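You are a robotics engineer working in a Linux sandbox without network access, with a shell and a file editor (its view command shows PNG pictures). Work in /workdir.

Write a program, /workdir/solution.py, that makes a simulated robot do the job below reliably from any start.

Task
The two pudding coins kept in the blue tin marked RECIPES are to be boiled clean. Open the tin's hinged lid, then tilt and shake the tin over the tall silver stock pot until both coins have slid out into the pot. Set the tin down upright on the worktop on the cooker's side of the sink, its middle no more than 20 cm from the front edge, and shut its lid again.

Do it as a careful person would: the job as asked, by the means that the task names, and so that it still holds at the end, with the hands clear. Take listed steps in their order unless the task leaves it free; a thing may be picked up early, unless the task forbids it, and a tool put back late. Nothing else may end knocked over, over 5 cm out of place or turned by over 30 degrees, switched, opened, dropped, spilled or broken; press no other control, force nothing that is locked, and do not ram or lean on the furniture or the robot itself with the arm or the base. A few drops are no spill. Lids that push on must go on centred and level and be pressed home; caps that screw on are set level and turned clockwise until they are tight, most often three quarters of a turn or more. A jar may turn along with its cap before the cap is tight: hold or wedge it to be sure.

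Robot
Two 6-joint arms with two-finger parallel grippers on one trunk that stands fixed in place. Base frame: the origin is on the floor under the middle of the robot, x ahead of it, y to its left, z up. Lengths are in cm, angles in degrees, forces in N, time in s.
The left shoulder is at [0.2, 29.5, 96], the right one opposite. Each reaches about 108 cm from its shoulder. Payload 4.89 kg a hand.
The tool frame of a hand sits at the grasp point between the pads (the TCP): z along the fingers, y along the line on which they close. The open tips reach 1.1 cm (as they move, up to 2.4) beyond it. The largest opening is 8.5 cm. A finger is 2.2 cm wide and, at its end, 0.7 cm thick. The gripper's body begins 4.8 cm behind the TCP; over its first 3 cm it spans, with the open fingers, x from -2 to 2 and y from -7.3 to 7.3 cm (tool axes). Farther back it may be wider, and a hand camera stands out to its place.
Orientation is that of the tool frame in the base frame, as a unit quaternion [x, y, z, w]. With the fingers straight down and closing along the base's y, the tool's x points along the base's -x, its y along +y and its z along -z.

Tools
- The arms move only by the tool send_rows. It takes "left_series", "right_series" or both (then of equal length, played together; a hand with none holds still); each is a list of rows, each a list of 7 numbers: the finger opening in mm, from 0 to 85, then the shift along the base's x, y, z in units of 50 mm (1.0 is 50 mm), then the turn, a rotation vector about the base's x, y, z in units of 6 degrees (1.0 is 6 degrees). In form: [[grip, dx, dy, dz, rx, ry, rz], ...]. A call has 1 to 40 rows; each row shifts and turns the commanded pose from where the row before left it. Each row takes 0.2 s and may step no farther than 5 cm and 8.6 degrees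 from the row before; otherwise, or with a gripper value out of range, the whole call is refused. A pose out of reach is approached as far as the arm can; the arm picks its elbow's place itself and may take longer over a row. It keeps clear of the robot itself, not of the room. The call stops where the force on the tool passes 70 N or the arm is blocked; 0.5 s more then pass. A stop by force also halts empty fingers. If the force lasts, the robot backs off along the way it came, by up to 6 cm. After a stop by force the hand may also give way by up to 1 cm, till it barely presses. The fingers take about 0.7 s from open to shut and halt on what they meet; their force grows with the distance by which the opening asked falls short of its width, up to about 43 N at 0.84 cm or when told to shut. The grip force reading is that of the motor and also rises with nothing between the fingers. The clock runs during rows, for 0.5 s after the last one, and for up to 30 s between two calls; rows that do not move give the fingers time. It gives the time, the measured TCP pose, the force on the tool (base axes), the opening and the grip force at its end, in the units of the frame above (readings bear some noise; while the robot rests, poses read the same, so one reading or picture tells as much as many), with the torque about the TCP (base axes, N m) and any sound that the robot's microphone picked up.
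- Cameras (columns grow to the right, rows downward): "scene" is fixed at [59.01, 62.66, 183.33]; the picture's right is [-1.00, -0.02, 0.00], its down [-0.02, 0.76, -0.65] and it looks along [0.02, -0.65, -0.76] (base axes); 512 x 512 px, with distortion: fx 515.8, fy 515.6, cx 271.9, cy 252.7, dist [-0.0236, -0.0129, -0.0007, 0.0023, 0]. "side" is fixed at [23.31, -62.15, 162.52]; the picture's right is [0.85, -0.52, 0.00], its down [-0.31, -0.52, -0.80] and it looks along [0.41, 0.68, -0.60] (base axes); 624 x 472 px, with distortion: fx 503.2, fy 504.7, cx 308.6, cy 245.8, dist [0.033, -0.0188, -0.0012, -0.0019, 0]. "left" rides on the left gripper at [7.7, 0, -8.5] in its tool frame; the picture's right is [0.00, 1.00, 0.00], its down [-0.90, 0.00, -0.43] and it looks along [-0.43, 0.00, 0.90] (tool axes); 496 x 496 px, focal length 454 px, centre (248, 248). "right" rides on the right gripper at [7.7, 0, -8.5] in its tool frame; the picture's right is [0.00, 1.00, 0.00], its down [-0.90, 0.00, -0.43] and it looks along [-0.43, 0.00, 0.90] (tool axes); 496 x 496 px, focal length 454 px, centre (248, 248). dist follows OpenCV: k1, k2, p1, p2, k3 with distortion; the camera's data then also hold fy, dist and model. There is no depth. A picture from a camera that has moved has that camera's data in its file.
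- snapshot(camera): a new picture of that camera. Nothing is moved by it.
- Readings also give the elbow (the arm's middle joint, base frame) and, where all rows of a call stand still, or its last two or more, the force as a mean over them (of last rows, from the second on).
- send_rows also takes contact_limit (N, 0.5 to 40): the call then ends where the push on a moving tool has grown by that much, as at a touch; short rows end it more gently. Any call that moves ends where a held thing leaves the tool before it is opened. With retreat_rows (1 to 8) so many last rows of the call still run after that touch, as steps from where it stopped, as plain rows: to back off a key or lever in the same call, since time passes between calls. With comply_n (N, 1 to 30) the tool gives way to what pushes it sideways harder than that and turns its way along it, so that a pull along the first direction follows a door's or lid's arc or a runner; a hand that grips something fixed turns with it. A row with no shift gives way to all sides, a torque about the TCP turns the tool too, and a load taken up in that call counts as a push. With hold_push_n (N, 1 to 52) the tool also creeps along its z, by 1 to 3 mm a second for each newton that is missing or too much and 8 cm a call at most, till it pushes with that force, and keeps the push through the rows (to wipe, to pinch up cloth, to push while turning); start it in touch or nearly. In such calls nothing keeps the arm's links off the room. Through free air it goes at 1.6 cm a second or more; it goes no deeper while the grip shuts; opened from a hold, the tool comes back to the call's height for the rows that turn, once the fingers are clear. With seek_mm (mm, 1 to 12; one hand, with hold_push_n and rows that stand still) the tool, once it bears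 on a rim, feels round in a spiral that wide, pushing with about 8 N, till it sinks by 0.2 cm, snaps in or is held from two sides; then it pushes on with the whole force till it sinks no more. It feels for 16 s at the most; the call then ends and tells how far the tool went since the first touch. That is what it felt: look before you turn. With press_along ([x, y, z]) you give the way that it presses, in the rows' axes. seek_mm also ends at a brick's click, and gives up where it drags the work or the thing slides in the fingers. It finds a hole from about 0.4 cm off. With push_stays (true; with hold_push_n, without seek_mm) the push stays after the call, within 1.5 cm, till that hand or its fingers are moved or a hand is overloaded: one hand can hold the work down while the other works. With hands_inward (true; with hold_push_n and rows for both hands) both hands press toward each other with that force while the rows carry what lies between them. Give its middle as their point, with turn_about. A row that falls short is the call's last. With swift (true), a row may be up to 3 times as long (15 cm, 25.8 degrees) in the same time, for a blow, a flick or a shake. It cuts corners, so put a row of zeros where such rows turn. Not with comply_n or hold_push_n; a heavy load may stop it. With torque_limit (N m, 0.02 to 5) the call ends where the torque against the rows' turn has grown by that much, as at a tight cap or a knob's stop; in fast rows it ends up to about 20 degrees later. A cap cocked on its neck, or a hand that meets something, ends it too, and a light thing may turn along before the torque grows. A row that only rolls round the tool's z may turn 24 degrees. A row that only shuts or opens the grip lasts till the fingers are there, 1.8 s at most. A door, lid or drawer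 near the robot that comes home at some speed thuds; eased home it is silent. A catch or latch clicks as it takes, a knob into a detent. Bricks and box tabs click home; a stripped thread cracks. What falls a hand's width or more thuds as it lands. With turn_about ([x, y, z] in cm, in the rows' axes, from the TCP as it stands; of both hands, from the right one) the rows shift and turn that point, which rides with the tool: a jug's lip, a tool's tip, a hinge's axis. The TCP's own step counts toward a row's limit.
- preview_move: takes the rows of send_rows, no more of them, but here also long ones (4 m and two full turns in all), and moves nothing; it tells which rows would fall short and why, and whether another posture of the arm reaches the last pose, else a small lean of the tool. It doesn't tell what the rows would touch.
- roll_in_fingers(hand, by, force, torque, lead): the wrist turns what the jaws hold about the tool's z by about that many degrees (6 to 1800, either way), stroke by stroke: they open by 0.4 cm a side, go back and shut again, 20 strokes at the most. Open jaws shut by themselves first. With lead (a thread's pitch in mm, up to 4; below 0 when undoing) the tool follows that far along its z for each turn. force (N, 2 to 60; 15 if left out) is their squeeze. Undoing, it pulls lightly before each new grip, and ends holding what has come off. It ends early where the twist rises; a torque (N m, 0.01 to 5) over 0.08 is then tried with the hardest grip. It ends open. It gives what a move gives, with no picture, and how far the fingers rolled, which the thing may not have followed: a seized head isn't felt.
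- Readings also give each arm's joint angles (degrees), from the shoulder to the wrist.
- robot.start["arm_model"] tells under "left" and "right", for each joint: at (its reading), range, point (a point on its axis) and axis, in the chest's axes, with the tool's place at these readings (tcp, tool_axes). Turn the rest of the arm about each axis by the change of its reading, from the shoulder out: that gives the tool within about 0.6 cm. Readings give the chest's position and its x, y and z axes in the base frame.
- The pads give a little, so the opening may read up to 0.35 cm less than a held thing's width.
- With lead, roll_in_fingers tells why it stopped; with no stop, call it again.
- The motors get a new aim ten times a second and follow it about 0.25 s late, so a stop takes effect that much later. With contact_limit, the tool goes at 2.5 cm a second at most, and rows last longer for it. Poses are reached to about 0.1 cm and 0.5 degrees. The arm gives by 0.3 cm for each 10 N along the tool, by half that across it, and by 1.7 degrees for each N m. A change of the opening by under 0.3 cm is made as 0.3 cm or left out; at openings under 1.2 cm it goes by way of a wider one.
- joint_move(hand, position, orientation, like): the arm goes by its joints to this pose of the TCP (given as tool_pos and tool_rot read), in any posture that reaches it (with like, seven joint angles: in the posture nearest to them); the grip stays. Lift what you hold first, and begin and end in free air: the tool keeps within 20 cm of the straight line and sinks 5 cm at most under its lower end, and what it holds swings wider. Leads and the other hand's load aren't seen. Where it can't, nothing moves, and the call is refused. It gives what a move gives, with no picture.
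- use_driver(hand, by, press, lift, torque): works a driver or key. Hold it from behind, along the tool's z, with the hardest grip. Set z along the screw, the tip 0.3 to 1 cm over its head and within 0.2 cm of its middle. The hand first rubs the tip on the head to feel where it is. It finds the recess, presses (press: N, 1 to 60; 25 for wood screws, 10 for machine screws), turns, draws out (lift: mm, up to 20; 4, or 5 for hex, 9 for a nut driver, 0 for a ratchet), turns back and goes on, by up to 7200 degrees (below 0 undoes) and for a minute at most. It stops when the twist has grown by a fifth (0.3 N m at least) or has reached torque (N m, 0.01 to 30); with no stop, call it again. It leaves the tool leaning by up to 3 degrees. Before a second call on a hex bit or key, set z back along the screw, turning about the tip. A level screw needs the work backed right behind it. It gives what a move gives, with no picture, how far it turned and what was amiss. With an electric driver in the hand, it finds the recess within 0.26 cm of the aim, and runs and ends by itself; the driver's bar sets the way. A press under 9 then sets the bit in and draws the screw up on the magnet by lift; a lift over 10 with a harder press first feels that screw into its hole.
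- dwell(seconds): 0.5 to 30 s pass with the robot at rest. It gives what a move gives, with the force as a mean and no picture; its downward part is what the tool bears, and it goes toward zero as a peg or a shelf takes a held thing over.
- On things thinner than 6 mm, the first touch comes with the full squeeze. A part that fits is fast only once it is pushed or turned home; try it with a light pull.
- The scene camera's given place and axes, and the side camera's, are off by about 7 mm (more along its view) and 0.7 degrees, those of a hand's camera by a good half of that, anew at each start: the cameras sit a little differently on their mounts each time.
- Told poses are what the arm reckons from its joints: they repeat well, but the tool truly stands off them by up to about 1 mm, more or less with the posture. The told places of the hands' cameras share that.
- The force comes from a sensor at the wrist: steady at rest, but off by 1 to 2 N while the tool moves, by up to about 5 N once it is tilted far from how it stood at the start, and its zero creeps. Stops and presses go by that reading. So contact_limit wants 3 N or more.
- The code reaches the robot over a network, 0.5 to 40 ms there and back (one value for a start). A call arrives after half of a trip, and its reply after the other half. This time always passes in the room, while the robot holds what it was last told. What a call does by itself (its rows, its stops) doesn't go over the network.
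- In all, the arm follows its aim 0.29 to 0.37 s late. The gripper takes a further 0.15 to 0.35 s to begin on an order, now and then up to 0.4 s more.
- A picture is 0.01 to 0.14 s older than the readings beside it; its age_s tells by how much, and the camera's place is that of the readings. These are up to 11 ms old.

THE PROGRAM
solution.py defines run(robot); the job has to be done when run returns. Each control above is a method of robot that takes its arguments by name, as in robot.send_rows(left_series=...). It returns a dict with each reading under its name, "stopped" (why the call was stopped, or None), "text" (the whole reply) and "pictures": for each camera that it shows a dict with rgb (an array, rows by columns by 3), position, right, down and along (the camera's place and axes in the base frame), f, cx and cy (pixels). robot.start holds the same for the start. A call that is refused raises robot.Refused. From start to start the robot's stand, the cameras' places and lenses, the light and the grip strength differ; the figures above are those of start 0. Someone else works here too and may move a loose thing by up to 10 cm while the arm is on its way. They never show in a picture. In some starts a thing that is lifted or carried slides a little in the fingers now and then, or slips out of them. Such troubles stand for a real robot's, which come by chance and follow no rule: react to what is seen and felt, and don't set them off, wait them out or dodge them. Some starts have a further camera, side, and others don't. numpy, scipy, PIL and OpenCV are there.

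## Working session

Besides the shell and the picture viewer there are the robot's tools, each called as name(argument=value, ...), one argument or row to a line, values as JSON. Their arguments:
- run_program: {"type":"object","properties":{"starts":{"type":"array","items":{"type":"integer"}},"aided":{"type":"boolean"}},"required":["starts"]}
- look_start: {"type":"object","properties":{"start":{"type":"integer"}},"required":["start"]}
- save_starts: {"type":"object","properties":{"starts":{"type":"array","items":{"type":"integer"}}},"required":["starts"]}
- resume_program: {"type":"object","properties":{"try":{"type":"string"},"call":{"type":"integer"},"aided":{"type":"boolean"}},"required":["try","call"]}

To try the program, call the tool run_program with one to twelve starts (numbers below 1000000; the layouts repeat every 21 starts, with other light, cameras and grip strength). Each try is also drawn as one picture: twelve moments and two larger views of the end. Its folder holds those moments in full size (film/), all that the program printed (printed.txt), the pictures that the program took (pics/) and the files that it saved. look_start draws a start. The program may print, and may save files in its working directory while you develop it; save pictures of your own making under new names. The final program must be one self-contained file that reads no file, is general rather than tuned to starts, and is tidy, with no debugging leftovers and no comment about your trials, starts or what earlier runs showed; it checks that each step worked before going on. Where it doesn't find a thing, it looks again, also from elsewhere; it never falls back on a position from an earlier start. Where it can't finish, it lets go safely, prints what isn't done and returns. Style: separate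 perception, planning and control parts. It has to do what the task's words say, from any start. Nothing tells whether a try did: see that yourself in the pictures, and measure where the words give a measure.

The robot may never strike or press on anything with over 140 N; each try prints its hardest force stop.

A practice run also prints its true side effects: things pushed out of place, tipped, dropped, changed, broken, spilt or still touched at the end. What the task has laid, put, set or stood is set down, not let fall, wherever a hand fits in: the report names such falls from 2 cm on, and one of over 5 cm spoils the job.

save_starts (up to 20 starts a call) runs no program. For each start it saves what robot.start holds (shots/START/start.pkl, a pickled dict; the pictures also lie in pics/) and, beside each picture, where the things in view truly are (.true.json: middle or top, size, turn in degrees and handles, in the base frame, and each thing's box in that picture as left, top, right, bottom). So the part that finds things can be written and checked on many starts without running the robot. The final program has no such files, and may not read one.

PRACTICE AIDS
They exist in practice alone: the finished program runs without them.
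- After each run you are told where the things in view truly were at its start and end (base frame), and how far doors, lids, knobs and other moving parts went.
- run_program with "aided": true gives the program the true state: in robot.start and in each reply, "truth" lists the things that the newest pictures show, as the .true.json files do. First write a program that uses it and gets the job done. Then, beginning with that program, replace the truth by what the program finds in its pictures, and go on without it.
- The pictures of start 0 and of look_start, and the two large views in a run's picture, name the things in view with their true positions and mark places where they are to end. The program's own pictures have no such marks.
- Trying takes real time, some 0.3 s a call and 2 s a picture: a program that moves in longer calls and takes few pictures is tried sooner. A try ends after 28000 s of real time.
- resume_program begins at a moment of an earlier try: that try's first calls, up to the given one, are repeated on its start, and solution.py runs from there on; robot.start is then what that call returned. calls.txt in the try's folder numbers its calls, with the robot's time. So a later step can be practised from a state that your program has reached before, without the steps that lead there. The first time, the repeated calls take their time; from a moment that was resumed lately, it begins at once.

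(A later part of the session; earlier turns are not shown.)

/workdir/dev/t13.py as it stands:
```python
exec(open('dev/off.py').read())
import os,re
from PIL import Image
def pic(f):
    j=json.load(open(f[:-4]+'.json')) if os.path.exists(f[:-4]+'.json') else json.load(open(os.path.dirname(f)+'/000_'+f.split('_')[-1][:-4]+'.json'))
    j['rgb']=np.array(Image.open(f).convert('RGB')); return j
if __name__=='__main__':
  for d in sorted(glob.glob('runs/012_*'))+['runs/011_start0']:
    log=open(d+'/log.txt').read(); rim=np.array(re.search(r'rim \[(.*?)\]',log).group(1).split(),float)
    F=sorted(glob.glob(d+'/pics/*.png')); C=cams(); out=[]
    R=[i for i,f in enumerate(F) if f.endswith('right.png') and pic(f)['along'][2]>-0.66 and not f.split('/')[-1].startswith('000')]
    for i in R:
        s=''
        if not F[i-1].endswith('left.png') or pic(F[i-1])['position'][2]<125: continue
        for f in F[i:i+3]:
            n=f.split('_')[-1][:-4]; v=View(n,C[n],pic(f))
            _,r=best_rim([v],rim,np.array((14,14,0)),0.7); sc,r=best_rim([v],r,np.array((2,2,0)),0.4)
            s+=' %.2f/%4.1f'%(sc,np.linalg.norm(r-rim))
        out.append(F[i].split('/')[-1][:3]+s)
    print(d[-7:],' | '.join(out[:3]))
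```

```bash
cd /workdir && cat dev/potpics.py && ls runs | tail -15 && cmp dev/sol.py solution.py && wc -l solution.py
```

```text
# montage of the last look into the pot of each run given
exec(open('dev/t13.py').read().split("if __name__")[0])
ims=[]
for d in sorted(sum([glob.glob('runs/%s*'%a) for a in sys.argv[1:]],[]),key=lambda s:(s[:8],int(s.split('start')[1]))):
    F=[f for f in sorted(glob.glob(d+'/pics/*left.png'))[1:] if (lambda j:j['position'][2]>140 and j['position'][1]>5 and j['along'][2]<-0.9)(json.load(open(f[:-4]+'.json')))]
    im=cv2.imread(F[-1])[120:450,83:413].copy(); cv2.putText(im,d.split('start')[1]+' '+F[-1].split('/')[-1][:3],(4,18),0,0.6,(0,0,255),2); ims.append(im)
tile(ims,4,300,'v/pots.png')
018_start16
018_start20
018_start26
019_start100
019_start101
019_start102
019_start103
019_start104
019_start105
019_start106
019_start107
019_start108
019_start109
019_start110
019_start111
1026 solution.py
```

```bash
cd /workdir && sed -n 1,520p dev/sol.py
```

```text
"""Tip the coins from the blue RECIPES tin into the stock pot, then put the tin back and shut it.

The left hand does the work; the right hand only carries a camera that watches it. The tin goes
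back on the stretch of worktop that it was taken from, which it shares with the pot.
Lengths are in cm and angles in degrees; places are in the base frame unless noted.
"""
from dataclasses import dataclass, replace
from itertools import product

import cv2
import numpy as np
from scipy.ndimage import binary_fill_holes, uniform_filter
from scipy.optimize import least_squares
from scipy.spatial.transform import Rotation

# ============================================================ geometry and the things' shapes

X, Y, Z = np.eye(3)


def rotation(vector):
    return Rotation.from_rotvec(vector, degrees=True).as_matrix()


def rotation_vector(matrix):
    return Rotation.from_matrix(matrix).as_rotvec(degrees=True)


def box(xs, ys, zs):
    return np.array(list(product(xs, ys, zs)), float)


def circle(centre, radius):
    angles = np.radians(np.arange(0, 360, 10))
    return centre + radius * np.column_stack([np.cos(angles), np.sin(angles), 0 * angles])


class Pose:
    """A frame: `a @ b` chains two frames, `a @ points` maps points out of the frame."""

    def __init__(self, p=(0, 0, 0), R=np.eye(3)):
        self.p, self.R = np.array(p, float), R

    def __matmul__(self, other):
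        if isinstance(other, Pose):
            return Pose(self @ other.p, self.R @ other.R)
        return np.asarray(other, float) @ self.R.T + self.p

    def inverse(self):
        return Pose(-self.R.T @ self.p, self.R.T)

    def shifted(self, shift):
        return Pose(self.p + shift, self.R)

    def backed(self, distance):
        """This frame drawn back along its own z."""
        return self.shifted(-distance * self.R[:, 2])

    def nudged(self, step):
        """This frame after a shift and a turn (six numbers) along its own axes."""
        return self @ Pose(step[:3], rotation(step[3:]))

    def step_to(self, other):
        """The shift and the rotation vector that lead to another frame."""
        return other.p - self.p, rotation_vector(other.R @ self.R.T)

    def gap_to(self, other):
        """The distance and the angle to another frame."""
        return np.linalg.norm(self.step_to(other), axis=1)


# The tin's frame lies in the middle of its bottom, with x from the catch to the hinge.
TIN_HALF_DEPTH, TIN_HALF_WIDTH, TIN_HEIGHT, TIN_CORNER = 5.5, 8.45, 7.5, 1.4
TIN_FOOT = 0.4  # the rounded foot mirrors the worktop and does not look blue
TIN_WALLS = (-TIN_HALF_DEPTH, TIN_HALF_DEPTH), (-TIN_HALF_WIDTH, TIN_HALF_WIDTH)
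BODY = np.array([(sx * (TIN_HALF_DEPTH - TIN_CORNER * (1 - np.cos(a))),
                  sy * (TIN_HALF_WIDTH - TIN_CORNER * (1 - np.sin(a))), z)
                 for sx, sy, z in box((-1, 1), (-1, 1), (TIN_FOOT, TIN_HEIGHT))
                 for a in np.radians([0, 30, 60, 90])])
HINGE = np.array([5.7, 0.0, 7.7])
LID = box((-11.27, -0.17), (-8.52, 8.52), (0.0, 0.27))  # from the hinge
CATCH = box((-12.9, -11.2), (-2.0, 2.0), (-0.3, 0.3))  # from the hinge
SHUT, OPEN = 0.0, 105.0
COINS, COIN_RADIUS = 2, 1.2
POT_INNER_RADIUS, POT_OUTER_RADIUS, POT_DEPTH = 13.35, 14.4, 22.8


@dataclass(frozen=True)
class Tin:
    pose: Pose
    lid: float

    def parts(self):
        """The corners of the body, the lid and the catch, in the tin's frame."""
        lid = Pose(HINGE, rotation(Y * self.lid))
        return BODY, lid @ LID, lid @ CATCH

    @property
    def middle(self):
        return self.pose @ (Z * TIN_HEIGHT / 2)


@dataclass(frozen=True)
class Edge:
    """The worktop's front edge: a point on it and the level direction into the worktop."""
    point: np.ndarray
    inward: np.ndarray

    def distance(self, point):
        return (point - self.point) @ self.inward


# ================================================================================= perception

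WORKSPACE = np.array([(25.0, -70.0, 70.0), (105.0, 70.0, 115.0)])

# How far a fit may move the tin, along and about its own axes.
ANY_HEIGHT = np.array([5, 5, 5, 0.01, 0.01, 20])
ON_WORKTOP = np.array([5, 5, 0.05, 0.01, 0.01, 20])
IN_FINGERS = np.array([2, 0.2, 2, 2, 10, 2])


@dataclass
class Mount:
    """How a camera is taken to sit, relative to its told place, and how unsure that is."""
    offset: Pose
    slack: float


class View:
    """One picture with its camera."""

    def __init__(self, name, mount, picture):
        self.name, self.mount = name, mount
        axes = np.column_stack([picture[axis] for axis in ("right", "down", "along")])
        self.told = Pose(picture["position"], Rotation.from_matrix(axes).as_matrix())
        self.focal = np.array([picture["f"], picture.get("fy", picture["f"])])
        self.centre = np.array([picture["cx"], picture["cy"]]) - 0.5
        self.distortion = picture.get("dist")
        self.rgb = cv2.GaussianBlur(np.asarray(picture["rgb"], np.float32), (0, 0), 0.8)
        self.grey = self.rgb.mean(axis=2)
        red, green, blue = self.rgb.transpose(2, 0, 1)
        blueness = (blue - 0.35 * red - 0.65 * green) / (0.12 * self.grey + 10)
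        blueness -= np.clip(np.median(blueness), -1.0, 0.3)
        self.blueness = np.tanh(blueness / 2)
        hue = cv2.cvtColor(self.rgb, cv2.COLOR_RGB2HSV)[..., 0]
        self.tin_blue = np.float32(binary_fill_holes((blueness > 1.0) & (np.abs(hue - 225) < 20)))

    def project(self, points, offset=None):
        """The pixels of points; with an offset, as if the camera sat that way on its mount."""
        local = (self.told @ (offset or self.mount.offset)).inverse() @ points
        xy = np.clip(local[..., :2] / np.maximum(local[..., 2:], 0.1), -1.5, 1.5)
        if self.distortion is not None:
            k1, k2, p1, p2, k3 = self.distortion
            r2 = np.sum(xy * xy, axis=-1, keepdims=True)
            radial = 1 + r2 * (k1 + r2 * (k2 + r2 * k3))
            xy = xy * (radial + 2 * xy @ [[p2], [p1]]) + r2 * (p2, p1)
        return xy * self.focal + self.centre

    def shows(self, pixels, margin=2):
        size = np.array(self.grey.shape[::-1])
        return np.all((pixels >= margin) & (pixels < size - margin), axis=-1)

    def pixels_per_cm(self, point):
        return self.focal[0] / np.linalg.norm(point - self.told.p)

    def mask(self, *shapes, shrink=1):
        """The pixels covered by the convex hull of any of the sets of points."""
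        mask = np.zeros([side // shrink for side in self.grey.shape], np.uint8)
        for points in shapes:
            hull = cv2.convexHull(np.int32(self.project(points) * 16 / shrink))
            cv2.fillConvexPoly(mask, hull, 1, shift=4)
        return mask


def sample(image, pixels):
    """The image's values at a two-dimensional array of pixels."""
    return cv2.remap(image, np.float32(pixels), None, cv2.INTER_LINEAR,
                     borderMode=cv2.BORDER_REPLICATE)


# ---- the tin

def bluest_place(views, worktop):
    """The place in the workspace that is tin-blue in the most views, or None."""
    axes = [np.arange(low, high, 2.0) for low, high in WORKSPACE.T]
    if worktop is not None:
        axes[2] = worktop + np.arange(1, 16, 2.0)
    grid = np.stack(np.meshgrid(*axes, indexing="ij"), axis=-1)
    votes = np.zeros(grid.shape[:3])
    for view in views:
        pixels = view.project(grid.reshape(len(grid), -1, 3))
        votes += (sample(view.tin_blue, pixels) * view.shows(pixels)).reshape(votes.shape)
    votes = uniform_filter(votes, size=(5, 5, 3))
    return grid[np.unravel_index(votes.argmax(), votes.shape)] if votes.max() > 1.1 else None


def search_tin(views, worktop, last_seen):
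    """The upright tin, shut or open, whose outline covers the blue best; or None.

    The catch is taken to be on the robot's side. Without a worktop height, that is sought too.
    """
    hints = [place for place in (bluest_place(views, worktop), last_seen) if place is not None]
    if not hints:
        return None
    free = worktop is None
    gains = [cv2.resize(view.tin_blue - 0.45, [side // 4 for side in view.grey.shape[::-1]],
                        interpolation=cv2.INTER_AREA) / view.pixels_per_cm(hints[0]) ** 2
             for view in views]

    def tin_at(state):
        return Tin(Pose(state[:3], rotation(Z * state[3])), state[4])

    def cover(state):
        tin = tin_at(state)
        shapes = [tin.pose @ part for part in tin.parts()[:2]]
        return sum(np.sum(gain * view.mask(*shapes, shrink=4)) for view, gain in zip(views, gains))

    def climb(state):
        moves = np.diag([1, 1, free, 5, 0])[:4]
        best = cover(state)
        for size in (2.0, 1.0, 0.4):
            improved = True
            while improved:
                improved = False
                for move in size * np.vstack([moves, -moves]):
                    if abs(state[3] + move[3]) < 90 and (score := cover(state + move)) > best:
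                        state, best, improved = state + move, score, True
        return state

    around = box((-12, -8, -4, 0, 4), (-8, -4, 0, 4, 8), range(-60, 61, 30))
    found = []
    for lid in (SHUT, OPEN):
        seeds = [np.array([x + dx, y + dy, z - TIN_HEIGHT / 2 if free else worktop, yaw, lid])
                 for x, y, z in hints for dx, dy, yaw in around]
        found += map(climb, sorted(seeds, key=cover)[-3:])
    return tin_at(max(found, key=cover))


def tin_outline(view, tin, offset):
    """Points (tin's frame) on the blue outline that the view should show, with outward normals."""
    hulls = []
    for part in tin.parts():
        pixels = view.project(tin.pose @ part, offset)
        order = cv2.convexHull(np.float32(pixels), returnPoints=False)[:, 0]
        sides = np.roll(pixels[order], -1, axis=0) - pixels[order]
        lengths = np.linalg.norm(sides, axis=1) + 1e-6
        outward = sides[:, ::-1] * (1, -1) / lengths[:, None]
        hulls.append((part[order], pixels[order], outward, lengths))

    def outside(pixels, hull, margin):
        return np.sum((pixels[:, None] - hull[1]) * hull[2], axis=2).max(axis=1) > margin

    body, lid, catch = hulls
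    spacing = 0.5 * view.pixels_per_cm(tin.middle)
    points, normals = [], []
    for (corners, _, outward, lengths), other, margin in ((body, lid, 1.5), (lid, body, -1.5)):
        ends = np.cumsum(lengths)
        along = np.arange(spacing / 2, ends[-1], spacing)
        side = np.searchsorted(ends, along)
        rest = ((ends[side] - along) / lengths[side])[:, None]
        on_side = rest * corners[side] + (1 - rest) * np.roll(corners, -1, axis=0)[side]
        pixels = view.project(tin.pose @ on_side, offset)
        seen = view.shows(pixels, 5) & outside(pixels, other, margin) & outside(pixels, catch, 3)
        points.append(on_side[seen])
        normals.append(outward[side][seen])
    return np.vstack(points), np.vstack(normals)


def blue_edges(view, tin, offset, reach):
    """Where the blue truly ends, within `reach` cm of the tin's outline.

    Gives the outline points that have such an edge, their normals, the edges' pixels and
    the number of points tried.
    """
    points, normals = tin_outline(view, tin, offset)
    if not len(points):
        return points, normals, normals, 0
    pixels = view.project(tin.pose @ points, offset)
    span = max(2, round(reach * view.pixels_per_cm(tin.middle))) + 1.5
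    steps = np.arange(-span, span + 0.25, 0.5)
    profile = sample(view.blueness, pixels[:, None] + steps[:, None] * normals[:, None])
    drop = profile[:, :-4] - profile[:, 4:]
    peak = drop[:, 1:-1].argmax(axis=1) + 1
    before, top, after = (drop[np.arange(len(drop)), peak + k] for k in (-1, 0, 1))
    good = (top > 0.1) & (top >= before) & (top >= after)
    step = steps[peak + 2] + 0.25 * (after - before) / (np.abs(2 * top - before - after) + 1e-6)
    return points[good], normals[good], (pixels + step[:, None] * normals)[good], len(points)


@dataclass(frozen=True)
class Fit:
    """A fitted tin, the cameras' fitted offsets, and the share of its outline seen in each view."""
    tin: Tin
    offsets: dict
    support: list

    def borne_out(self, best, second):
        """Whether the two views that show most of the outline show at least these shares."""
        return bool(np.all(np.sort(self.support)[-2:] > (second, best)))


def fit_tin(views, guess, freedom):
    """Fit the tin's outline to the views, letting each camera give a little on its mount."""
    mounts = {view.name: view.mount for view in views}
    spread = np.vstack([freedom] + [np.full(6, mount.slack) for mount in mounts.values()])

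    def unpack(state):
        steps = state.reshape(-1, 6) * spread
        offsets = {name: mounts[name].offset.nudged(step) for name, step in zip(mounts, steps[1:])}
        return replace(guess, pose=guess.pose.nudged(steps[0])), offsets

    def misses(state, matches):
        tin, offsets = unpack(state)
        return [np.sum(normals * (view.project(tin.pose @ points, offsets[view.name]) - edges), 1)
                for view, (points, normals, edges, _) in zip(views, matches)]

    def residuals(state, matches, scale):
        miss = np.concatenate(misses(state, matches))
        return np.concatenate([state, 0.7 * np.sign(miss) * np.sqrt(np.log1p((miss / scale) ** 2))])

    state = np.zeros(spread.size)
    for reach, scale in ((1.5, 4.0), (0.8, 2.0), (0.3, 1.0), (0.15, 0.7)):
        tin, offsets = unpack(state)
        matches = [blue_edges(view, tin, offsets[view.name], reach) for view in views]
        state = least_squares(residuals, state, args=(matches, scale), max_nfev=8).x
    support = [np.sum(np.abs(miss) < 1.5) / max(match[3], 40)
               for miss, match in zip(misses(state, matches), matches)]
    return Fit(*unpack(state), support)


def find_tin(views, worktop=None, last_seen=None):
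    """The tin standing upright, or None."""
    guess = search_tin(views, worktop, last_seen)
    if guess is None:
        return None
    fit = fit_tin(views, guess, ANY_HEIGHT if worktop is None else ON_WORKTOP)
    return fit.tin if fit.borne_out(0.7, 0.55) else None


def find_held_tin(views, expected):
    """The pose of the open tin in the fingers, where it may have sunk; or None."""
    fits = [fit_tin(views, Tin(expected.shifted(-Z * sunk), OPEN), IN_FINGERS) for sunk in (0, 1.5)]
    best = max(fits, key=lambda fit: sum(fit.support))
    return best.tin.pose if best.borne_out(0.6, 0.35) else None


# ---- the pot

def rim_scores(view, xs, ys, z):
    """For each centre, how well the view shows a bright ring of the rim's size at height z."""
    cell = xs[1] - xs[0]
    pixels = view.project(np.stack(np.meshgrid(xs, ys, [z], indexing="ij"), axis=-1)[:, :, 0])
    slope = np.array(np.gradient(np.log(sample(view.grey, pixels) + 20))) * view.shows(pixels)
    slope /= np.hypot(np.linalg.norm(slope, axis=0), 0.05)
    half = int(POT_OUTER_RADIUS / cell) + 3
    spoke = cell * np.mgrid[-half:half + 1, -half:half + 1]
    radius = np.linalg.norm(spoke, axis=0) + 1e-6
    inner, outer = (np.exp(-((radius - edge) / (0.7 * cell)) ** 2)
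                    for edge in (POT_INNER_RADIUS - cell / 3, POT_OUTER_RADIUS + cell / 3))
    kernel = spoke / radius * (0.65 * inner / inner.sum() - 0.35 * outer / outer.sum())
    return sum(cv2.filter2D(np.float32(along), -1, np.float32(weights),
                            borderType=cv2.BORDER_CONSTANT)
               for along, weights in zip(slope, kernel))


def best_rim(views, centre, spread, cell):
    """The score and the middle of the rim that the views show best, in a box about a centre."""
    margin = POT_OUTER_RADIUS + 2
    dx, dy = (np.arange(-half - margin, half + margin, cell) for half in spread[:2])
    inside = np.outer(np.abs(dx) <= spread[0], np.abs(dy) <= spread[1])
    found = []
    for dz in np.arange(-spread[2], spread[2] + 0.1, 1.25 * cell):
        scores = inside * sum(rim_scores(view, centre[0] + dx, centre[1] + dy, centre[2] + dz)
                              for view in views)
        i, j = np.unravel_index(scores.argmax(), scores.shape)
        found.append((scores[i, j], centre + (dx[i], dy[j], dz)))
    return max(found, key=lambda entry: entry[0])


def find_pot(views, centre, spread):
    """The middle of the stock pot's rim, in a box about a centre; or None."""
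    _, rough = best_rim(views, centre, spread, cell=0.7)
    score, rim = best_rim(views, rough, np.minimum(spread, 2.0), cell=0.4)
    return rim if score > 0.42 else None


def find_tall_pot(views, worktop):
    """The rim of a tall pot anywhere in the workspace, or None."""
    low, high = WORKSPACE[:, :2]
    centre, spread = np.append((low + high) / 2, worktop + 28), np.append((high - low) / 2, 10)
    return find_pot(views, centre, spread)


# ---- the coins and the worktop

def count_coins(view, opening, floor):
    """The number of copper coins on a floor that show through an opening (both given as points)."""
    region = (view.mask(opening) & view.mask(floor)) > 0
    if not region.any():
        return 0
    red, green, blue = np.log(view.rgb + 10).transpose(2, 0, 1)
    warmth = (red - green) + 0.5 * (green - blue)
    copper = region & (warmth > 0.3 + max(0, np.median(warmth[region]))) & (red > green + 0.15)
    copper = cv2.morphologyEx(np.uint8(copper), cv2.MORPH_CLOSE, np.ones((3, 3)))
    whole = np.pi * (COIN_RADIUS * view.pixels_per_cm(floor.mean(axis=0))) ** 2
    areas = cv2.connectedComponentsWithStats(copper)[2][1:, cv2.CC_STAT_AREA] / whole
    return int(np.sum(np.ceil(areas[areas > 0.06] / 1.2)))


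def coins_in_tin(view, tin):
    opening = box(*TIN_WALLS, [TIN_HEIGHT]) * (0.93, 0.94, 1)
    return count_coins(view, tin.pose @ opening, tin.pose @ box(*TIN_WALLS, (0, 2 * COIN_RADIUS)))


def coins_in_pot(view, rim):
    floor = [circle(rim + Z * (z - POT_DEPTH), POT_INNER_RADIUS) for z in (0, 2 * COIN_RADIUS)]
    return count_coins(view, circle(rim, POT_INNER_RADIUS - 0.7), np.vstack(floor))


def find_front_edge(view, spot):
    """The line in front of a spot on the worktop where the bright top ends; or None."""
    back, along = np.arange(0, 35, 0.25), np.arange(-12, 12.1, 1.0)
    found = []
    for yaw in range(-30, 31, 2):
        inward, across, _ = rotation(Z * yaw).T
        pixels = view.project(spot - back[:, None, None] * inward + along[:, None] * across)
        light, seen = np.log(sample(view.grey, pixels) + 20), view.shows(pixels)
        drop = np.mean((light[:-2] - light[2:]).clip(-0.5, 0.5) * seen[:-2] * seen[2:], axis=1)
        found.append((drop.max(), Edge(spot - back[drop.argmax() + 1] * inward, inward)))
    score, edge = max(found, key=lambda entry: entry[0])
    return edge if score > 0.25 else None


# =================================================================================== planning

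CAMERA_ON_TOP, CAMERA_ASIDE, CAMERA_BELOW = 0, -90, 180  # rolls of the hand
HAND_CAMERA = Pose((7.7, 0, -8.5), rotation(-25.6 * Y))  # in the tool frame; looks along its z
PINCH_OPENING, CAGE_OPENING, WIDE_OPEN = 40, 45, 85  # mm
# The hand's pitches at the shut and the open lid, and how near the hinge it takes the open lid.
CAGE_STYLES = ((28, 70), 9.5), ((42, 70), 9.5), ((35, 60), 8.8)
PINCH_PITCH = 65
PINCH_POINT = np.array([1.0, 8.35, 4.3])  # on the left short wall, in the tin's frame
SPOUT = np.array([5.0, -8.0, TIN_HEIGHT])  # the corner of the tin that the coins leave by
RIM_CLEARANCE = 3.8
TRAVEL_HEIGHT = WORKSPACE[1, 2] + 13
EDGE_DISTANCES = 7.5, 17.0  # of the tin's middle from the front edge; 20 is the most allowed


def aim(azimuth, pitch, roll):
    """The orientation whose z points that way, pitched down from level, and is rolled about it."""
    level = np.column_stack([Z, -Y, X])
    return rotation(Z * azimuth) @ rotation(Y * pitch) @ level @ rotation(Z * roll)


def look_poses(target, azimuth, pitch, distance, roll):
    """The hand's poses that have its camera look at a target: as asked, then from near there."""
    return [Pose(target, aim(azimuth + swing, pitch - lower, roll)).backed(distance)
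            @ HAND_CAMERA.inverse() for lower in (0, 6, 12) for swing in (0, 20, -20, -40)]


def overhead_poses(tin, back=0.0):
    """The hand's poses for looking down on the tin, clear of its open lid."""
    return look_poses(tin.middle + (0.5 - back, 0, 1.5), 0, 82, 35, CAMERA_ON_TOP)


def pot_poses(rim, side):
    """The hand's poses for seeing the pot's rim and all of its floor, from one of three sides."""
    azimuth, roll = ((-10, -35), (30, 0), (-60, -35))[side]
    return look_poses(rim, azimuth, 74, 32, roll)


def watch_poses(tin, target):
    """The right hand's poses for watching a target from high up beside the tin."""
    x, y, z = sight = target - (tin.middle + (-18, -34, 52))
    azimuth, pitch = np.degrees([np.arctan2(y, x), np.arctan2(-z, np.hypot(x, y))])
    return look_poses(target, azimuth, pitch, np.linalg.norm(sight), CAMERA_BELOW)[::4]


def scan_poses(strip):
    """High poses from which the left camera sees one of three strips of the workspace."""
    x, _, z = WORKSPACE.mean(axis=0)
    y, azimuth = ((30, 10), (0, -10), (-30, -35))[strip]
    return look_poses((x, y, z), azimuth, 58, 60, CAMERA_ASIDE)


def routes(start, goal):
    """Ways between two free poses: up, across with the wrist rolling one way or the other, down."""
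    axis = np.cross(Z, start.R.T @ goal.R @ Z)
    sine, cosine = np.linalg.norm(axis), start.R[:, 2] @ goal.R[:, 2]
    swing = axis * np.degrees(np.arctan2(sine, cosine)) / (sine + 1e-9)
    roll = rotation_vector((start.R @ rotation(swing)).T @ goal.R)[2]
    level = min(max(start.p[2], goal.p[2]), TRAVEL_HEIGHT)
    for detour in ((0, 0), (-8, 2), (0, 10)):
        ends = [pose.p if pose.p[2] >= level else np.append(pose.p[:2] + detour, level)
                for pose in (start, goal)]
        for turn in (roll, roll - np.copysign(360, roll)):
            yield [Pose((1 - f) * ends[0] + f * ends[1],
                        start.R @ rotation(f * swing) @ rotation(f * turn * Z))
                   for f in np.linspace(0, 1, 5)] + [goal]


def lid_point(angle, radius):
    """A point in the plane of the lid when it stands at an angle, in the tin's frame."""
    return HINGE + rotation(Y * angle) @ (-radius * X)


def opening_paths(tin):
    """Paths from before the tin on which the shut fingertips lift the lid by its catch."""
    angles = np.arange(0, 101, 10)
    radii = np.interp(angles, (0, 10, 50), (11.9, 11.7, 10.3))
    tips = [(-10, 0, 13), (-9.5, 0, 5), (-6.3, 0, 5), *map(lid_point, angles, radii)]
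    tips.append(lid_point(80, radii[-1]))
    hands = [aim(skew, pitch, CAMERA_ON_TOP)
             for skew, pitch in product((0, -15, 15, -30), (35, 50))]
    return [[tin.pose @ Pose(tip - hand @ (1.1, 0, 2.3), hand) for tip in tips] for hand in hands]


def shutting_paths(tin):
    """Paths from over the open lid that take its edge between the parted fingers and lower it.
```

```bash
cd /workdir && sed -n 520,1100p dev/sol.py
```

```text
    """Paths from over the open lid that take its edge between the parted fingers and lower it.

    Of the last four poses, two ease the lid home and two take the hand back and up.
    """
    paths = []
    for skew, (pitches, depth) in product((0, -15, -30), CAGE_STYLES):
        path = []
        for angle in (*np.linspace(98, 3, 13), 0, -6):
            hand = aim(skew, np.interp(angle, (0, 98), pitches), CAMERA_ASIDE)
            tip = lid_point(angle, np.interp(angle, (0, 20, 65), (12.1, 11.6, depth)))
            path.append(tin.pose @ Pose(tip - hand @ (0, -CAGE_OPENING / 20, 2.0), hand))
        above = tin.pose @ Pose((-10, 0, 24), aim(skew, 55, CAMERA_ASIDE))
        paths.append([path[0].backed(7), *path, path[-1].backed(4), above])
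    return paths


def pinch_pose(tin):
    """The hand's pose with the tin's left wall between the fingers."""
    return tin.pose @ Pose(PINCH_POINT, aim(0, PINCH_PITCH, CAMERA_BELOW))


def pinching_paths(tin):
    """The path from over the open tin down to its left wall."""
    return [[pinch_pose(tin).backed(distance) for distance in (12, 8, 0)]]


def slide(grip):
    """How far the tin (its pose in the tool frame) has slid and turned in the fingers."""
    return grip.inverse().gap_to(pinch_pose(Tin(Pose(), OPEN)))


def above_rim(grip, hand, place, point, rim):
    """The hand's pose with a point of the tin over a place, and all of the tin above the rim."""
    tin = Pose(R=hand) @ grip
    lowest = (tin @ np.vstack(Tin(tin, OPEN).parts()))[:, 2].min()
    return Pose(np.append(place[:2] - (tin @ point)[:2], rim[2] + RIM_CLEARANCE - lowest), hand)


def raised_poses(grip, spot, rim):
    """Poses that hold the tin over its spot, above the pot's rim, leaning a little to its hinge."""
    hand = aim(0, PINCH_PITCH + 5, CAMERA_BELOW)
    return [above_rim(grip, hand, spot.p + shift, np.zeros(3), rim)
            for shift in ((0, 0, 0), (-3, 6, 0), (-6, 12, 0))]


@dataclass(frozen=True)
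class Pour:
    """The way from the raised tin to over the pot, and the poses that tip it further."""
    way: list
    tilts: list


def pour_plans(grip, raised, rim):
    """Pours that keep the lid hanging open, with the spout over the pot's middle or near it."""
    roll = 124
    for shift, azimuth in (((1.5, 1.5, 0), -25), ((-2, 1.5, 0), -20), ((-5, 2, 0), -10),
                           ((-5, -3, 0), 0)):
        def tipped(pitch, share=1.0):
            hand = aim(share * azimuth, pitch, CAMERA_BELOW + share * roll)
            return above_rim(grip, hand, rim + shift, SPOUT, rim)

        entry = tipped(24)
        way = [raised]
        for share in np.linspace(0, 1, 9)[1:]:
            pose = tipped(np.interp(share, np.linspace(0, 1, 5), (70, 60, 42, 29, 24)), share)
            pose.p[:2] = (raised.p + share * (entry.p - raised.p))[:2]
            way.append(pose)
        yield Pour(way, [tipped(pitch) for pitch in range(15, -26, -5)])


def shake_path(pose, grip, times):
    """Quick strokes along the axis of the tin's mouth."""
    return [pose.shifted(-2.5 * (pose @ grip).R[:, 2]), pose] * times


def resting_place(tin, edge):
    """Where the tin stands, shifted if need be to a proper distance from the front edge."""
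    distance = edge.distance(tin.middle)
    return tin.pose.shifted((np.clip(distance, *EDGE_DISTANCES) - distance) * edge.inward)


# ==================================================================================== control

# The most that one row may shift and turn.
BRISK, STEADY, TIPPING, GENTLE = (4.0, 7.0), (2.5, 5.0), (2.0, 2.5), (1.0, 3.0)
CREEP, EASE = (0.3, 2.0), (0.1, 1.0)
# The slide and turn of the tin in the fingers at which it is set down to be gripped anew.
SLIDE_AT_LIFT, SLIDE_OVER_POT = (1.8, 10.0), (3.2, 15.0)
MAX_ROUNDS, MAX_LIFTS, MAX_POURS = 18, 6, 3


class Setback(Exception):
    """A step did not go as planned."""


class Arms:
    """Moves the hands along paths of poses and makes sure that they got there."""

    def __init__(self, robot):
        self.robot, self.reading = robot, robot.start
        self.opening = {"left": WIDE_OPEN, "right": WIDE_OPEN}
        self.thuds = 0

    def pose(self, hand="left"):
        return Pose(self.reading[f"{hand}_tool_pos"],
                    Rotation.from_quat(self.reading[f"{hand}_tool_rot"]).as_matrix())

    @property
    def holding(self):
        """Whether the left fingers are told to shut and something keeps them apart."""
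        return self.opening["left"] == 0 and self.reading["left_opening"] > 0.12

    def steps(self, hand, path, pace):
        steps = [self.pose(hand)]
        for goal in path:
            here = steps[-1]
            shift, turn = here.step_to(goal)
            count = max(1, int(np.ceil(np.max(here.gap_to(goal) / pace) - 0.1)))
            steps += [Pose(here.p + f * shift, rotation(f * turn) @ here.R)
                      for f in np.arange(1, count + 1) / count]
        return steps[1:]

    def series(self, hand, steps):
        moves = (here.step_to(there) for here, there in zip([self.pose(hand)] + steps, steps))
        return {f"{hand}_series": [[self.opening[hand], *(shift / 5).tolist(), *(turn / 6).tolist()]
                                   for shift, turn in moves]}

    def reaches(self, path, hand="left"):
        try:
            reply = self.robot.preview_move(**self.series(hand, self.steps(hand, path, (20, 40))))
        except self.robot.Refused:
            return False
        return "every row is in reach" in reply["text"]

    def send(self, hand, steps, **limits):
        """Play one row for each step and a last one at rest; tell whether the call was stopped."""
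        try:
            self.reading = self.robot.send_rows(**self.series(hand, steps + steps[-1:]), **limits)
        except self.robot.Refused as refusal:
            raise Setback(f"a move was refused ({refusal})") from refusal
        self.thuds += self.reading["text"].count("thud")
        return bool(self.reading["stopped"])

    def feel_along(self, path, pace, hand="left", **limits):
        """Follow a path; tell whether something stopped the hand on the way."""
        while path:
            steps = self.steps(hand, path, pace)
            steps, path = steps[:39], steps[39:]
            if self.send(hand, steps, **limits):
                return True
            if np.any(self.pose(hand).gap_to(steps[-1]) > (1.0, 4.0)):
                raise Setback(f"the {hand} hand fell short of its aim")
        return False

    def follow(self, path, pace, hand="left", **limits):
        if self.feel_along(path, pace, hand, **limits):
            raise Setback(f"the {hand} hand was stopped ({self.reading['stopped']})")

    def approach(self, paths, hand="left", opening=WIDE_OPEN):
        """Take the empty hand to the start of the first path in its reach; give its index."""
        for index, path in enumerate(paths):
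            for route in routes(self.pose(hand), path[0]):
                if self.reaches(route + path[1:], hand):
                    self.opening[hand] = opening
                    self.follow(route, BRISK, hand)
                    return index
        raise Setback(f"a pose is out of the {hand} hand's reach")

    def travel(self, goals, hand="left"):
        """Take the empty hand to the first of some poses that is in its reach."""
        self.approach([[goal] for goal in goals], hand)

    def retrace(self, path):
        """Go back to the start of a path from wherever the left hand is on it."""
        nearest = np.argmin([self.pose().gap_to(pose) @ (1, 0.3) for pose in path])
        self.follow(path[nearest::-1], STEADY)

    def grip(self, opening):
        self.opening["left"] = opening
        self.send("left", [self.pose()] * 3)

    def withdraw(self, distance):
        """Draw the left hand back along its fingers, as far as the arm can."""
        for share in (1.0, 0.6, 0.3):
            path = [self.pose().backed(share * distance)]
            if self.reaches(path):
                self.follow(path, STEADY)
                return


class Eyes:
    """Takes the pictures and keeps what is known about the cameras' mounts."""

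    def __init__(self, robot):
        self.robot = robot
        self.mounts = {name: Mount(Pose(), 0.4 if name in ("left", "right") else 0.7)
                       for name in robot.start["pictures"]}

    def first_views(self):
        return [View(name, self.mounts[name], picture)
                for name, picture in self.robot.start["pictures"].items()]

    def view(self, name):
        return View(name, self.mounts[name], self.robot.snapshot(camera=name)["pictures"][name])

    def views(self):
        """A view from each camera: the left one, the right one, then the fixed ones."""
        return [self.view(name) for name in dict.fromkeys(["left", "right", *self.mounts])]

    def adopt(self, offsets):
        for name, mount in self.mounts.items():
            mount.offset = offsets[name]
            mount.slack *= 0.25 if name == "left" else 0.5


class Job:
    """Looks at the tin, does the step that its state calls for, and looks again."""

    def __init__(self, robot):
        self.arms, self.eyes = Arms(robot), Eyes(robot)
        self.tin = self.worktop = self.edge = self.rim = self.grip = None
        self.coins_left, self.coins_in_pot = COINS, 0  # in the pot: None while a count is due
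        self.lifts = self.pours = 0

    def work(self):
        self.survey()
        for _ in range(MAX_ROUNDS):
            self.inspect_tin()
            step = self.next_step()
            if step is None:
                return
            try:
                step()
            except Setback as setback:
                print(f"Setback: {setback}.")
                self.let_go()
        self.inspect_tin()

    def next_step(self):
        if self.rim is None:
            return self.locate_pot
        if self.coins_in_pot is None:
            return self.count_pot
        if self.must_pour or not self.well_placed:
            return self.open_lid if self.tin.lid == SHUT else self.handle_tin
        return self.shut_lid if self.tin.lid == OPEN else None

    @property
    def must_pour(self):
        missing = self.coins_left > 0 or self.coins_in_pot < COINS
        return missing and self.pours < MAX_POURS and self.lifts < MAX_LIFTS

    @property
    def well_placed(self):
        return (self.tin is not None and self.edge is not None
                and TIN_HALF_DEPTH < self.edge.distance(self.tin.middle) < EDGE_DISTANCES[1] + 2)

    def undone(self):
        """What the last looks do not show as done."""
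        in_pot = self.coins_in_pot or 0
        checks = {f"only {in_pot} of the {COINS} coins were seen in the pot": in_pot >= COINS,
                  "the tin was not seen upright near the front edge": self.well_placed,
                  "the lid was not seen shut": self.tin is not None and self.tin.lid == SHUT}
        return [fault for fault, done in checks.items() if not done]

    # ---- looking

    def scan(self, find, name):
        """Look over the workspace from one place after another until `find` gives a result."""
        earlier = []
        for strip in range(3):
            self.arms.travel(scan_poses(strip))
            views = self.eyes.views()
            found = find(views + earlier, self.worktop)
            if found is not None:
                return found
            earlier.append(views[0])
        raise Setback(f"the {name} was not found")

    def watch(self, target):
        """Turn the right hand's camera to a target, unless it looks there already."""
        poses = watch_poses(self.tin, target)
        if np.any(self.arms.pose("right").gap_to(poses[0]) > (4, 6)):
            self.arms.travel(poses, "right")

    def survey(self):
        first = self.eyes.first_views()
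        self.tin = find_tin(first) or self.scan(find_tin, "tin")
        self.calibrate()
        self.locate_edge()
        self.locate_pot(find_tall_pot(first, self.worktop))

    def calibrate(self):
        """See the tin with the left camera rolled three ways; that fixes it and the mounts."""
        for _ in range(3):
            self.watch(self.tin.middle)
            before = self.eyes.view("right")
            close = []
            for azimuth, pitch, roll in ((-10, 55, CAMERA_BELOW), (-20, 70, CAMERA_ASIDE)):
                self.arms.travel(look_poses(self.tin.middle, azimuth, pitch, 38, roll))
                close.append(self.eyes.view("left"))
            self.arms.travel(overhead_poses(self.tin))
            views = self.eyes.views()
            self.tin = find_tin(views) or self.scan(find_tin, "tin")
            then, now = (fit_tin([view], self.tin, ON_WORKTOP).tin for view in (before, views[1]))
            fit = fit_tin(close + views, self.tin, ANY_HEIGHT)
            if then.pose.gap_to(now.pose)[0] < 0.5 and min(fit.support[:3]) > 0.55:
                self.eyes.adopt(fit.offsets)
                self.tin, self.worktop = fit.tin, fit.tin.pose.p[2]
                return
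        raise Setback("the views of the tin do not agree")

    def locate_edge(self):
        for back in (0, 8, 16):
            if back:
                self.arms.travel(overhead_poses(self.tin, back))
            self.edge = find_front_edge(self.eyes.view("left"), self.tin.pose.p)
            if self.edge is not None:
                return
        raise Setback("the worktop's front edge was not found")

    def locate_pot(self, hint=None):
        """Measure the pot's rim from above."""
        for side in range(3):
            hint = self.scan(find_tall_pot, "stock pot") if hint is None else hint
            self.arms.travel(pot_poses(hint, side))
            hint = find_pot([self.eyes.view("left")], hint, (12, 12, 7))
            if hint is not None:
                self.rim = hint
                return
        raise Setback("the stock pot's rim was not found")

    def inspect_tin(self):
        """Look down on the tin: where it stands, how its lid is and what is left in it."""
        for _ in range(4):
            aimed = self.tin
            self.watch(aimed.middle)
            self.arms.travel(overhead_poses(aimed))
            views = self.eyes.views()
            self.tin = None
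            self.tin = (find_tin(views, self.worktop, aimed.middle)
                        or self.scan(find_tin, "upright tin"))
            if self.tin.pose.gap_to(aimed.pose)[0] < 2:
                if self.pours and self.tin.lid == OPEN:
                    self.coins_left = coins_in_tin(views[0], self.tin)
                return
        raise Setback("the tin is not where it was seen")

    def approach_tin(self, plan, opening):
        """Go to the start of a planned path and see that the tin is still there; give the rest."""
        choice = self.arms.approach(plan(self.tin), opening=opening)
        tin = find_tin(self.eyes.views(), self.worktop, self.tin.middle)
        if tin is None:
            raise Setback("the tin was lost from sight")
        known, self.tin = self.tin, tin
        if tin.lid != known.lid or np.any(tin.pose.gap_to(known.pose) > (1.0, 5.0)):
            raise Setback("the tin has moved")
        return plan(tin)[choice][1:]

    def measure_grip(self):
        """See how the tin sits in the fingers now; give the views, or None if it is not seen."""
        if not self.arms.holding:
            raise Setback("the tin is not in the fingers")
        hand, views = self.arms.pose(), self.eyes.views()
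        seen = find_held_tin(views, hand @ self.grip)
        if seen is None:
            return None
        self.grip = hand.inverse() @ seen
        return views

    def require_good_grip(self, most_slide):
        views = self.measure_grip()
        if views is None or np.any(slide(self.grip) > most_slide):
            raise Setback("the tin does not sit well in the fingers")
        return views

    def count_pot(self):
        """Look into the pot, from further sides if not both coins show."""
        self.coins_in_pot = 0
        for side in range(3):
            self.arms.travel(pot_poses(self.rim, side))
            view = self.eyes.view("left")
            rim = find_pot([view], self.rim, (12, 12, 0))
            self.rim = self.rim if rim is None else rim
            self.coins_in_pot = max(self.coins_in_pot, coins_in_pot(view, self.rim))
            if self.coins_in_pot + self.coins_left >= COINS:
                return

    # ---- the lid

    def open_lid(self):
        self.arms.follow(self.approach_tin(opening_paths, 0), GENTLE, contact_limit=15)

    def shut_lid(self):
        path = self.approach_tin(shutting_paths, CAGE_OPENING)
        self.arms.follow(path[:1], GENTLE, contact_limit=6)
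        self.arms.follow(path[1:-4], GENTLE, contact_limit=15)
        self.arms.follow(path[-4:-2], EASE)
        self.arms.follow(path[-2:], STEADY)

    # ---- the tin in the hand

    def handle_tin(self):
        """Pick the open tin up, pour if there are coins in it, and set it down."""
        spot = resting_place(self.tin, self.edge)
        self.pick_up()
        try:
            if self.must_pour:
                self.pour(spot)
        finally:
            self.lifts += 1
            if self.arms.holding:
                self.set_down(spot)

    def pick_up(self):
        above, pinch = self.approach_tin(pinching_paths, PINCH_OPENING)
        self.arms.follow([above], GENTLE)
        self.arms.follow([pinch], GENTLE, contact_limit=6)
        self.arms.grip(0)
        self.grip = self.arms.pose().inverse() @ self.tin.pose
        if not self.arms.holding:
            raise Setback("the fingers missed the tin's wall")
        self.arms.follow([pinch.shifted(4 * Z)], GENTLE)
        self.require_good_grip(SLIDE_AT_LIFT)

    def choose_pour(self, starts, over_pot=False):
        """The first pour, from any of the raised poses, whose remaining part is in reach."""
        for raised in starts:
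            for pour in pour_plans(self.grip, raised, self.rim):
                if self.arms.reaches((pour.way[-1:] if over_pot else pour.way) + pour.tilts):
                    return pour
        raise Setback("the pot is out of reach for pouring")

    def pour(self, spot):
        raised = self.choose_pour(raised_poses(self.grip, spot, self.rim)).way[0]
        self.arms.follow([raised], STEADY)
        self.watch((self.rim + (raised @ self.grip).p) / 2 + 5 * Z)
        self.require_good_grip(SLIDE_AT_LIFT)
        pour = self.choose_pour([raised])
        try:
            self.arms.follow(pour.way[1:], STEADY)
            self.track_pot(self.require_good_grip(SLIDE_OVER_POT)[1:])
            pour = self.choose_pour([raised], over_pot=True)
            self.arms.follow(pour.way[-1:], TIPPING)
            self.tip_out(pour.tilts)
        finally:
            self.arms.retrace(pour.way + pour.tilts)

    def track_pot(self, views):
        """Make sure that the pot is under the tin, and follow it if it has been moved."""
        for view in views:
            rim = find_pot([view], self.rim, (14, 14, 0))
            if rim is not None:
                self.rim = rim if np.linalg.norm(rim - self.rim) > 2.5 else self.rim
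                return
        self.rim = None
        raise Setback("the pot was lost from sight")

    def tip_out(self, tilts):
        """Tilt and shake, and shake on while fewer coins were heard to land than the tin held."""
        self.pours, self.coins_in_pot, self.arms.thuds = self.pours + 1, None, 0
        for stage in (tilts[:3], tilts[3:]):
            self.arms.follow(stage, TIPPING)
            self.arms.follow(shake_path(stage[-1], self.grip, 3), BRISK)
        for _ in range(2):
            if self.arms.thuds < self.coins_left and self.arms.holding:
                self.arms.follow(shake_path(tilts[-1], self.grip, 5), BRISK)

    def set_down(self, spot):
        """Lower the tin until the worktop bears it, then let go."""
        self.measure_grip()
        self.arms.follow([spot.shifted(5 * Z) @ self.grip.inverse()], STEADY)
        self.watch(Tin(spot, OPEN).middle)
        self.measure_grip()
        self.arms.follow([spot.shifted(2.5 * Z) @ self.grip.inverse()], GENTLE, contact_limit=5)
        self.tin = Tin(spot, OPEN)
        self.let_go()

    def lower_until_borne(self):
        """Lower the held tin to a touch, and go on if the pictures show it still in the air."""
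        for _ in range(3):
            if not self.arms.holding:
                return
            hand = self.arms.pose()
            height = (hand @ self.grip).p[2] - self.worktop
            self.arms.feel_along([hand.shifted(-(height + 1.5) * Z)], CREEP, contact_limit=4)
            if (self.arms.holding and self.measure_grip()
                    and (self.arms.pose() @ self.grip).p[2] < self.worktop + 1.0):
                return

    def let_go(self):
        """Release the tin, if it is held, once it is borne; then draw the hand back."""
        if self.grip is not None:
            self.lower_until_borne()
            self.arms.grip(PINCH_OPENING)
            self.grip = None
        self.arms.withdraw(12)


def run(robot):
    job = Job(robot)
    try:
        job.work()
    except Setback as setback:
        print(f"Stopped: {setback}.")
    faults = job.undone()
    print(f"Not done: {'; '.join(faults)}." if faults else "Done.")
```

```bash
cd /workdir && python dev/potpics.py 019 && cat runs/019_start100/printed.txt runs/019_start111/printed.txt runs/019_start108/printed.txt | cut -c1-400
```

```text
Not done: only 1 of the 2 coins were seen in the pot.
Not done: only 1 of the 2 coins were seen in the pot.
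Setback: the tin does not sit well in the fingers.
Done.
```

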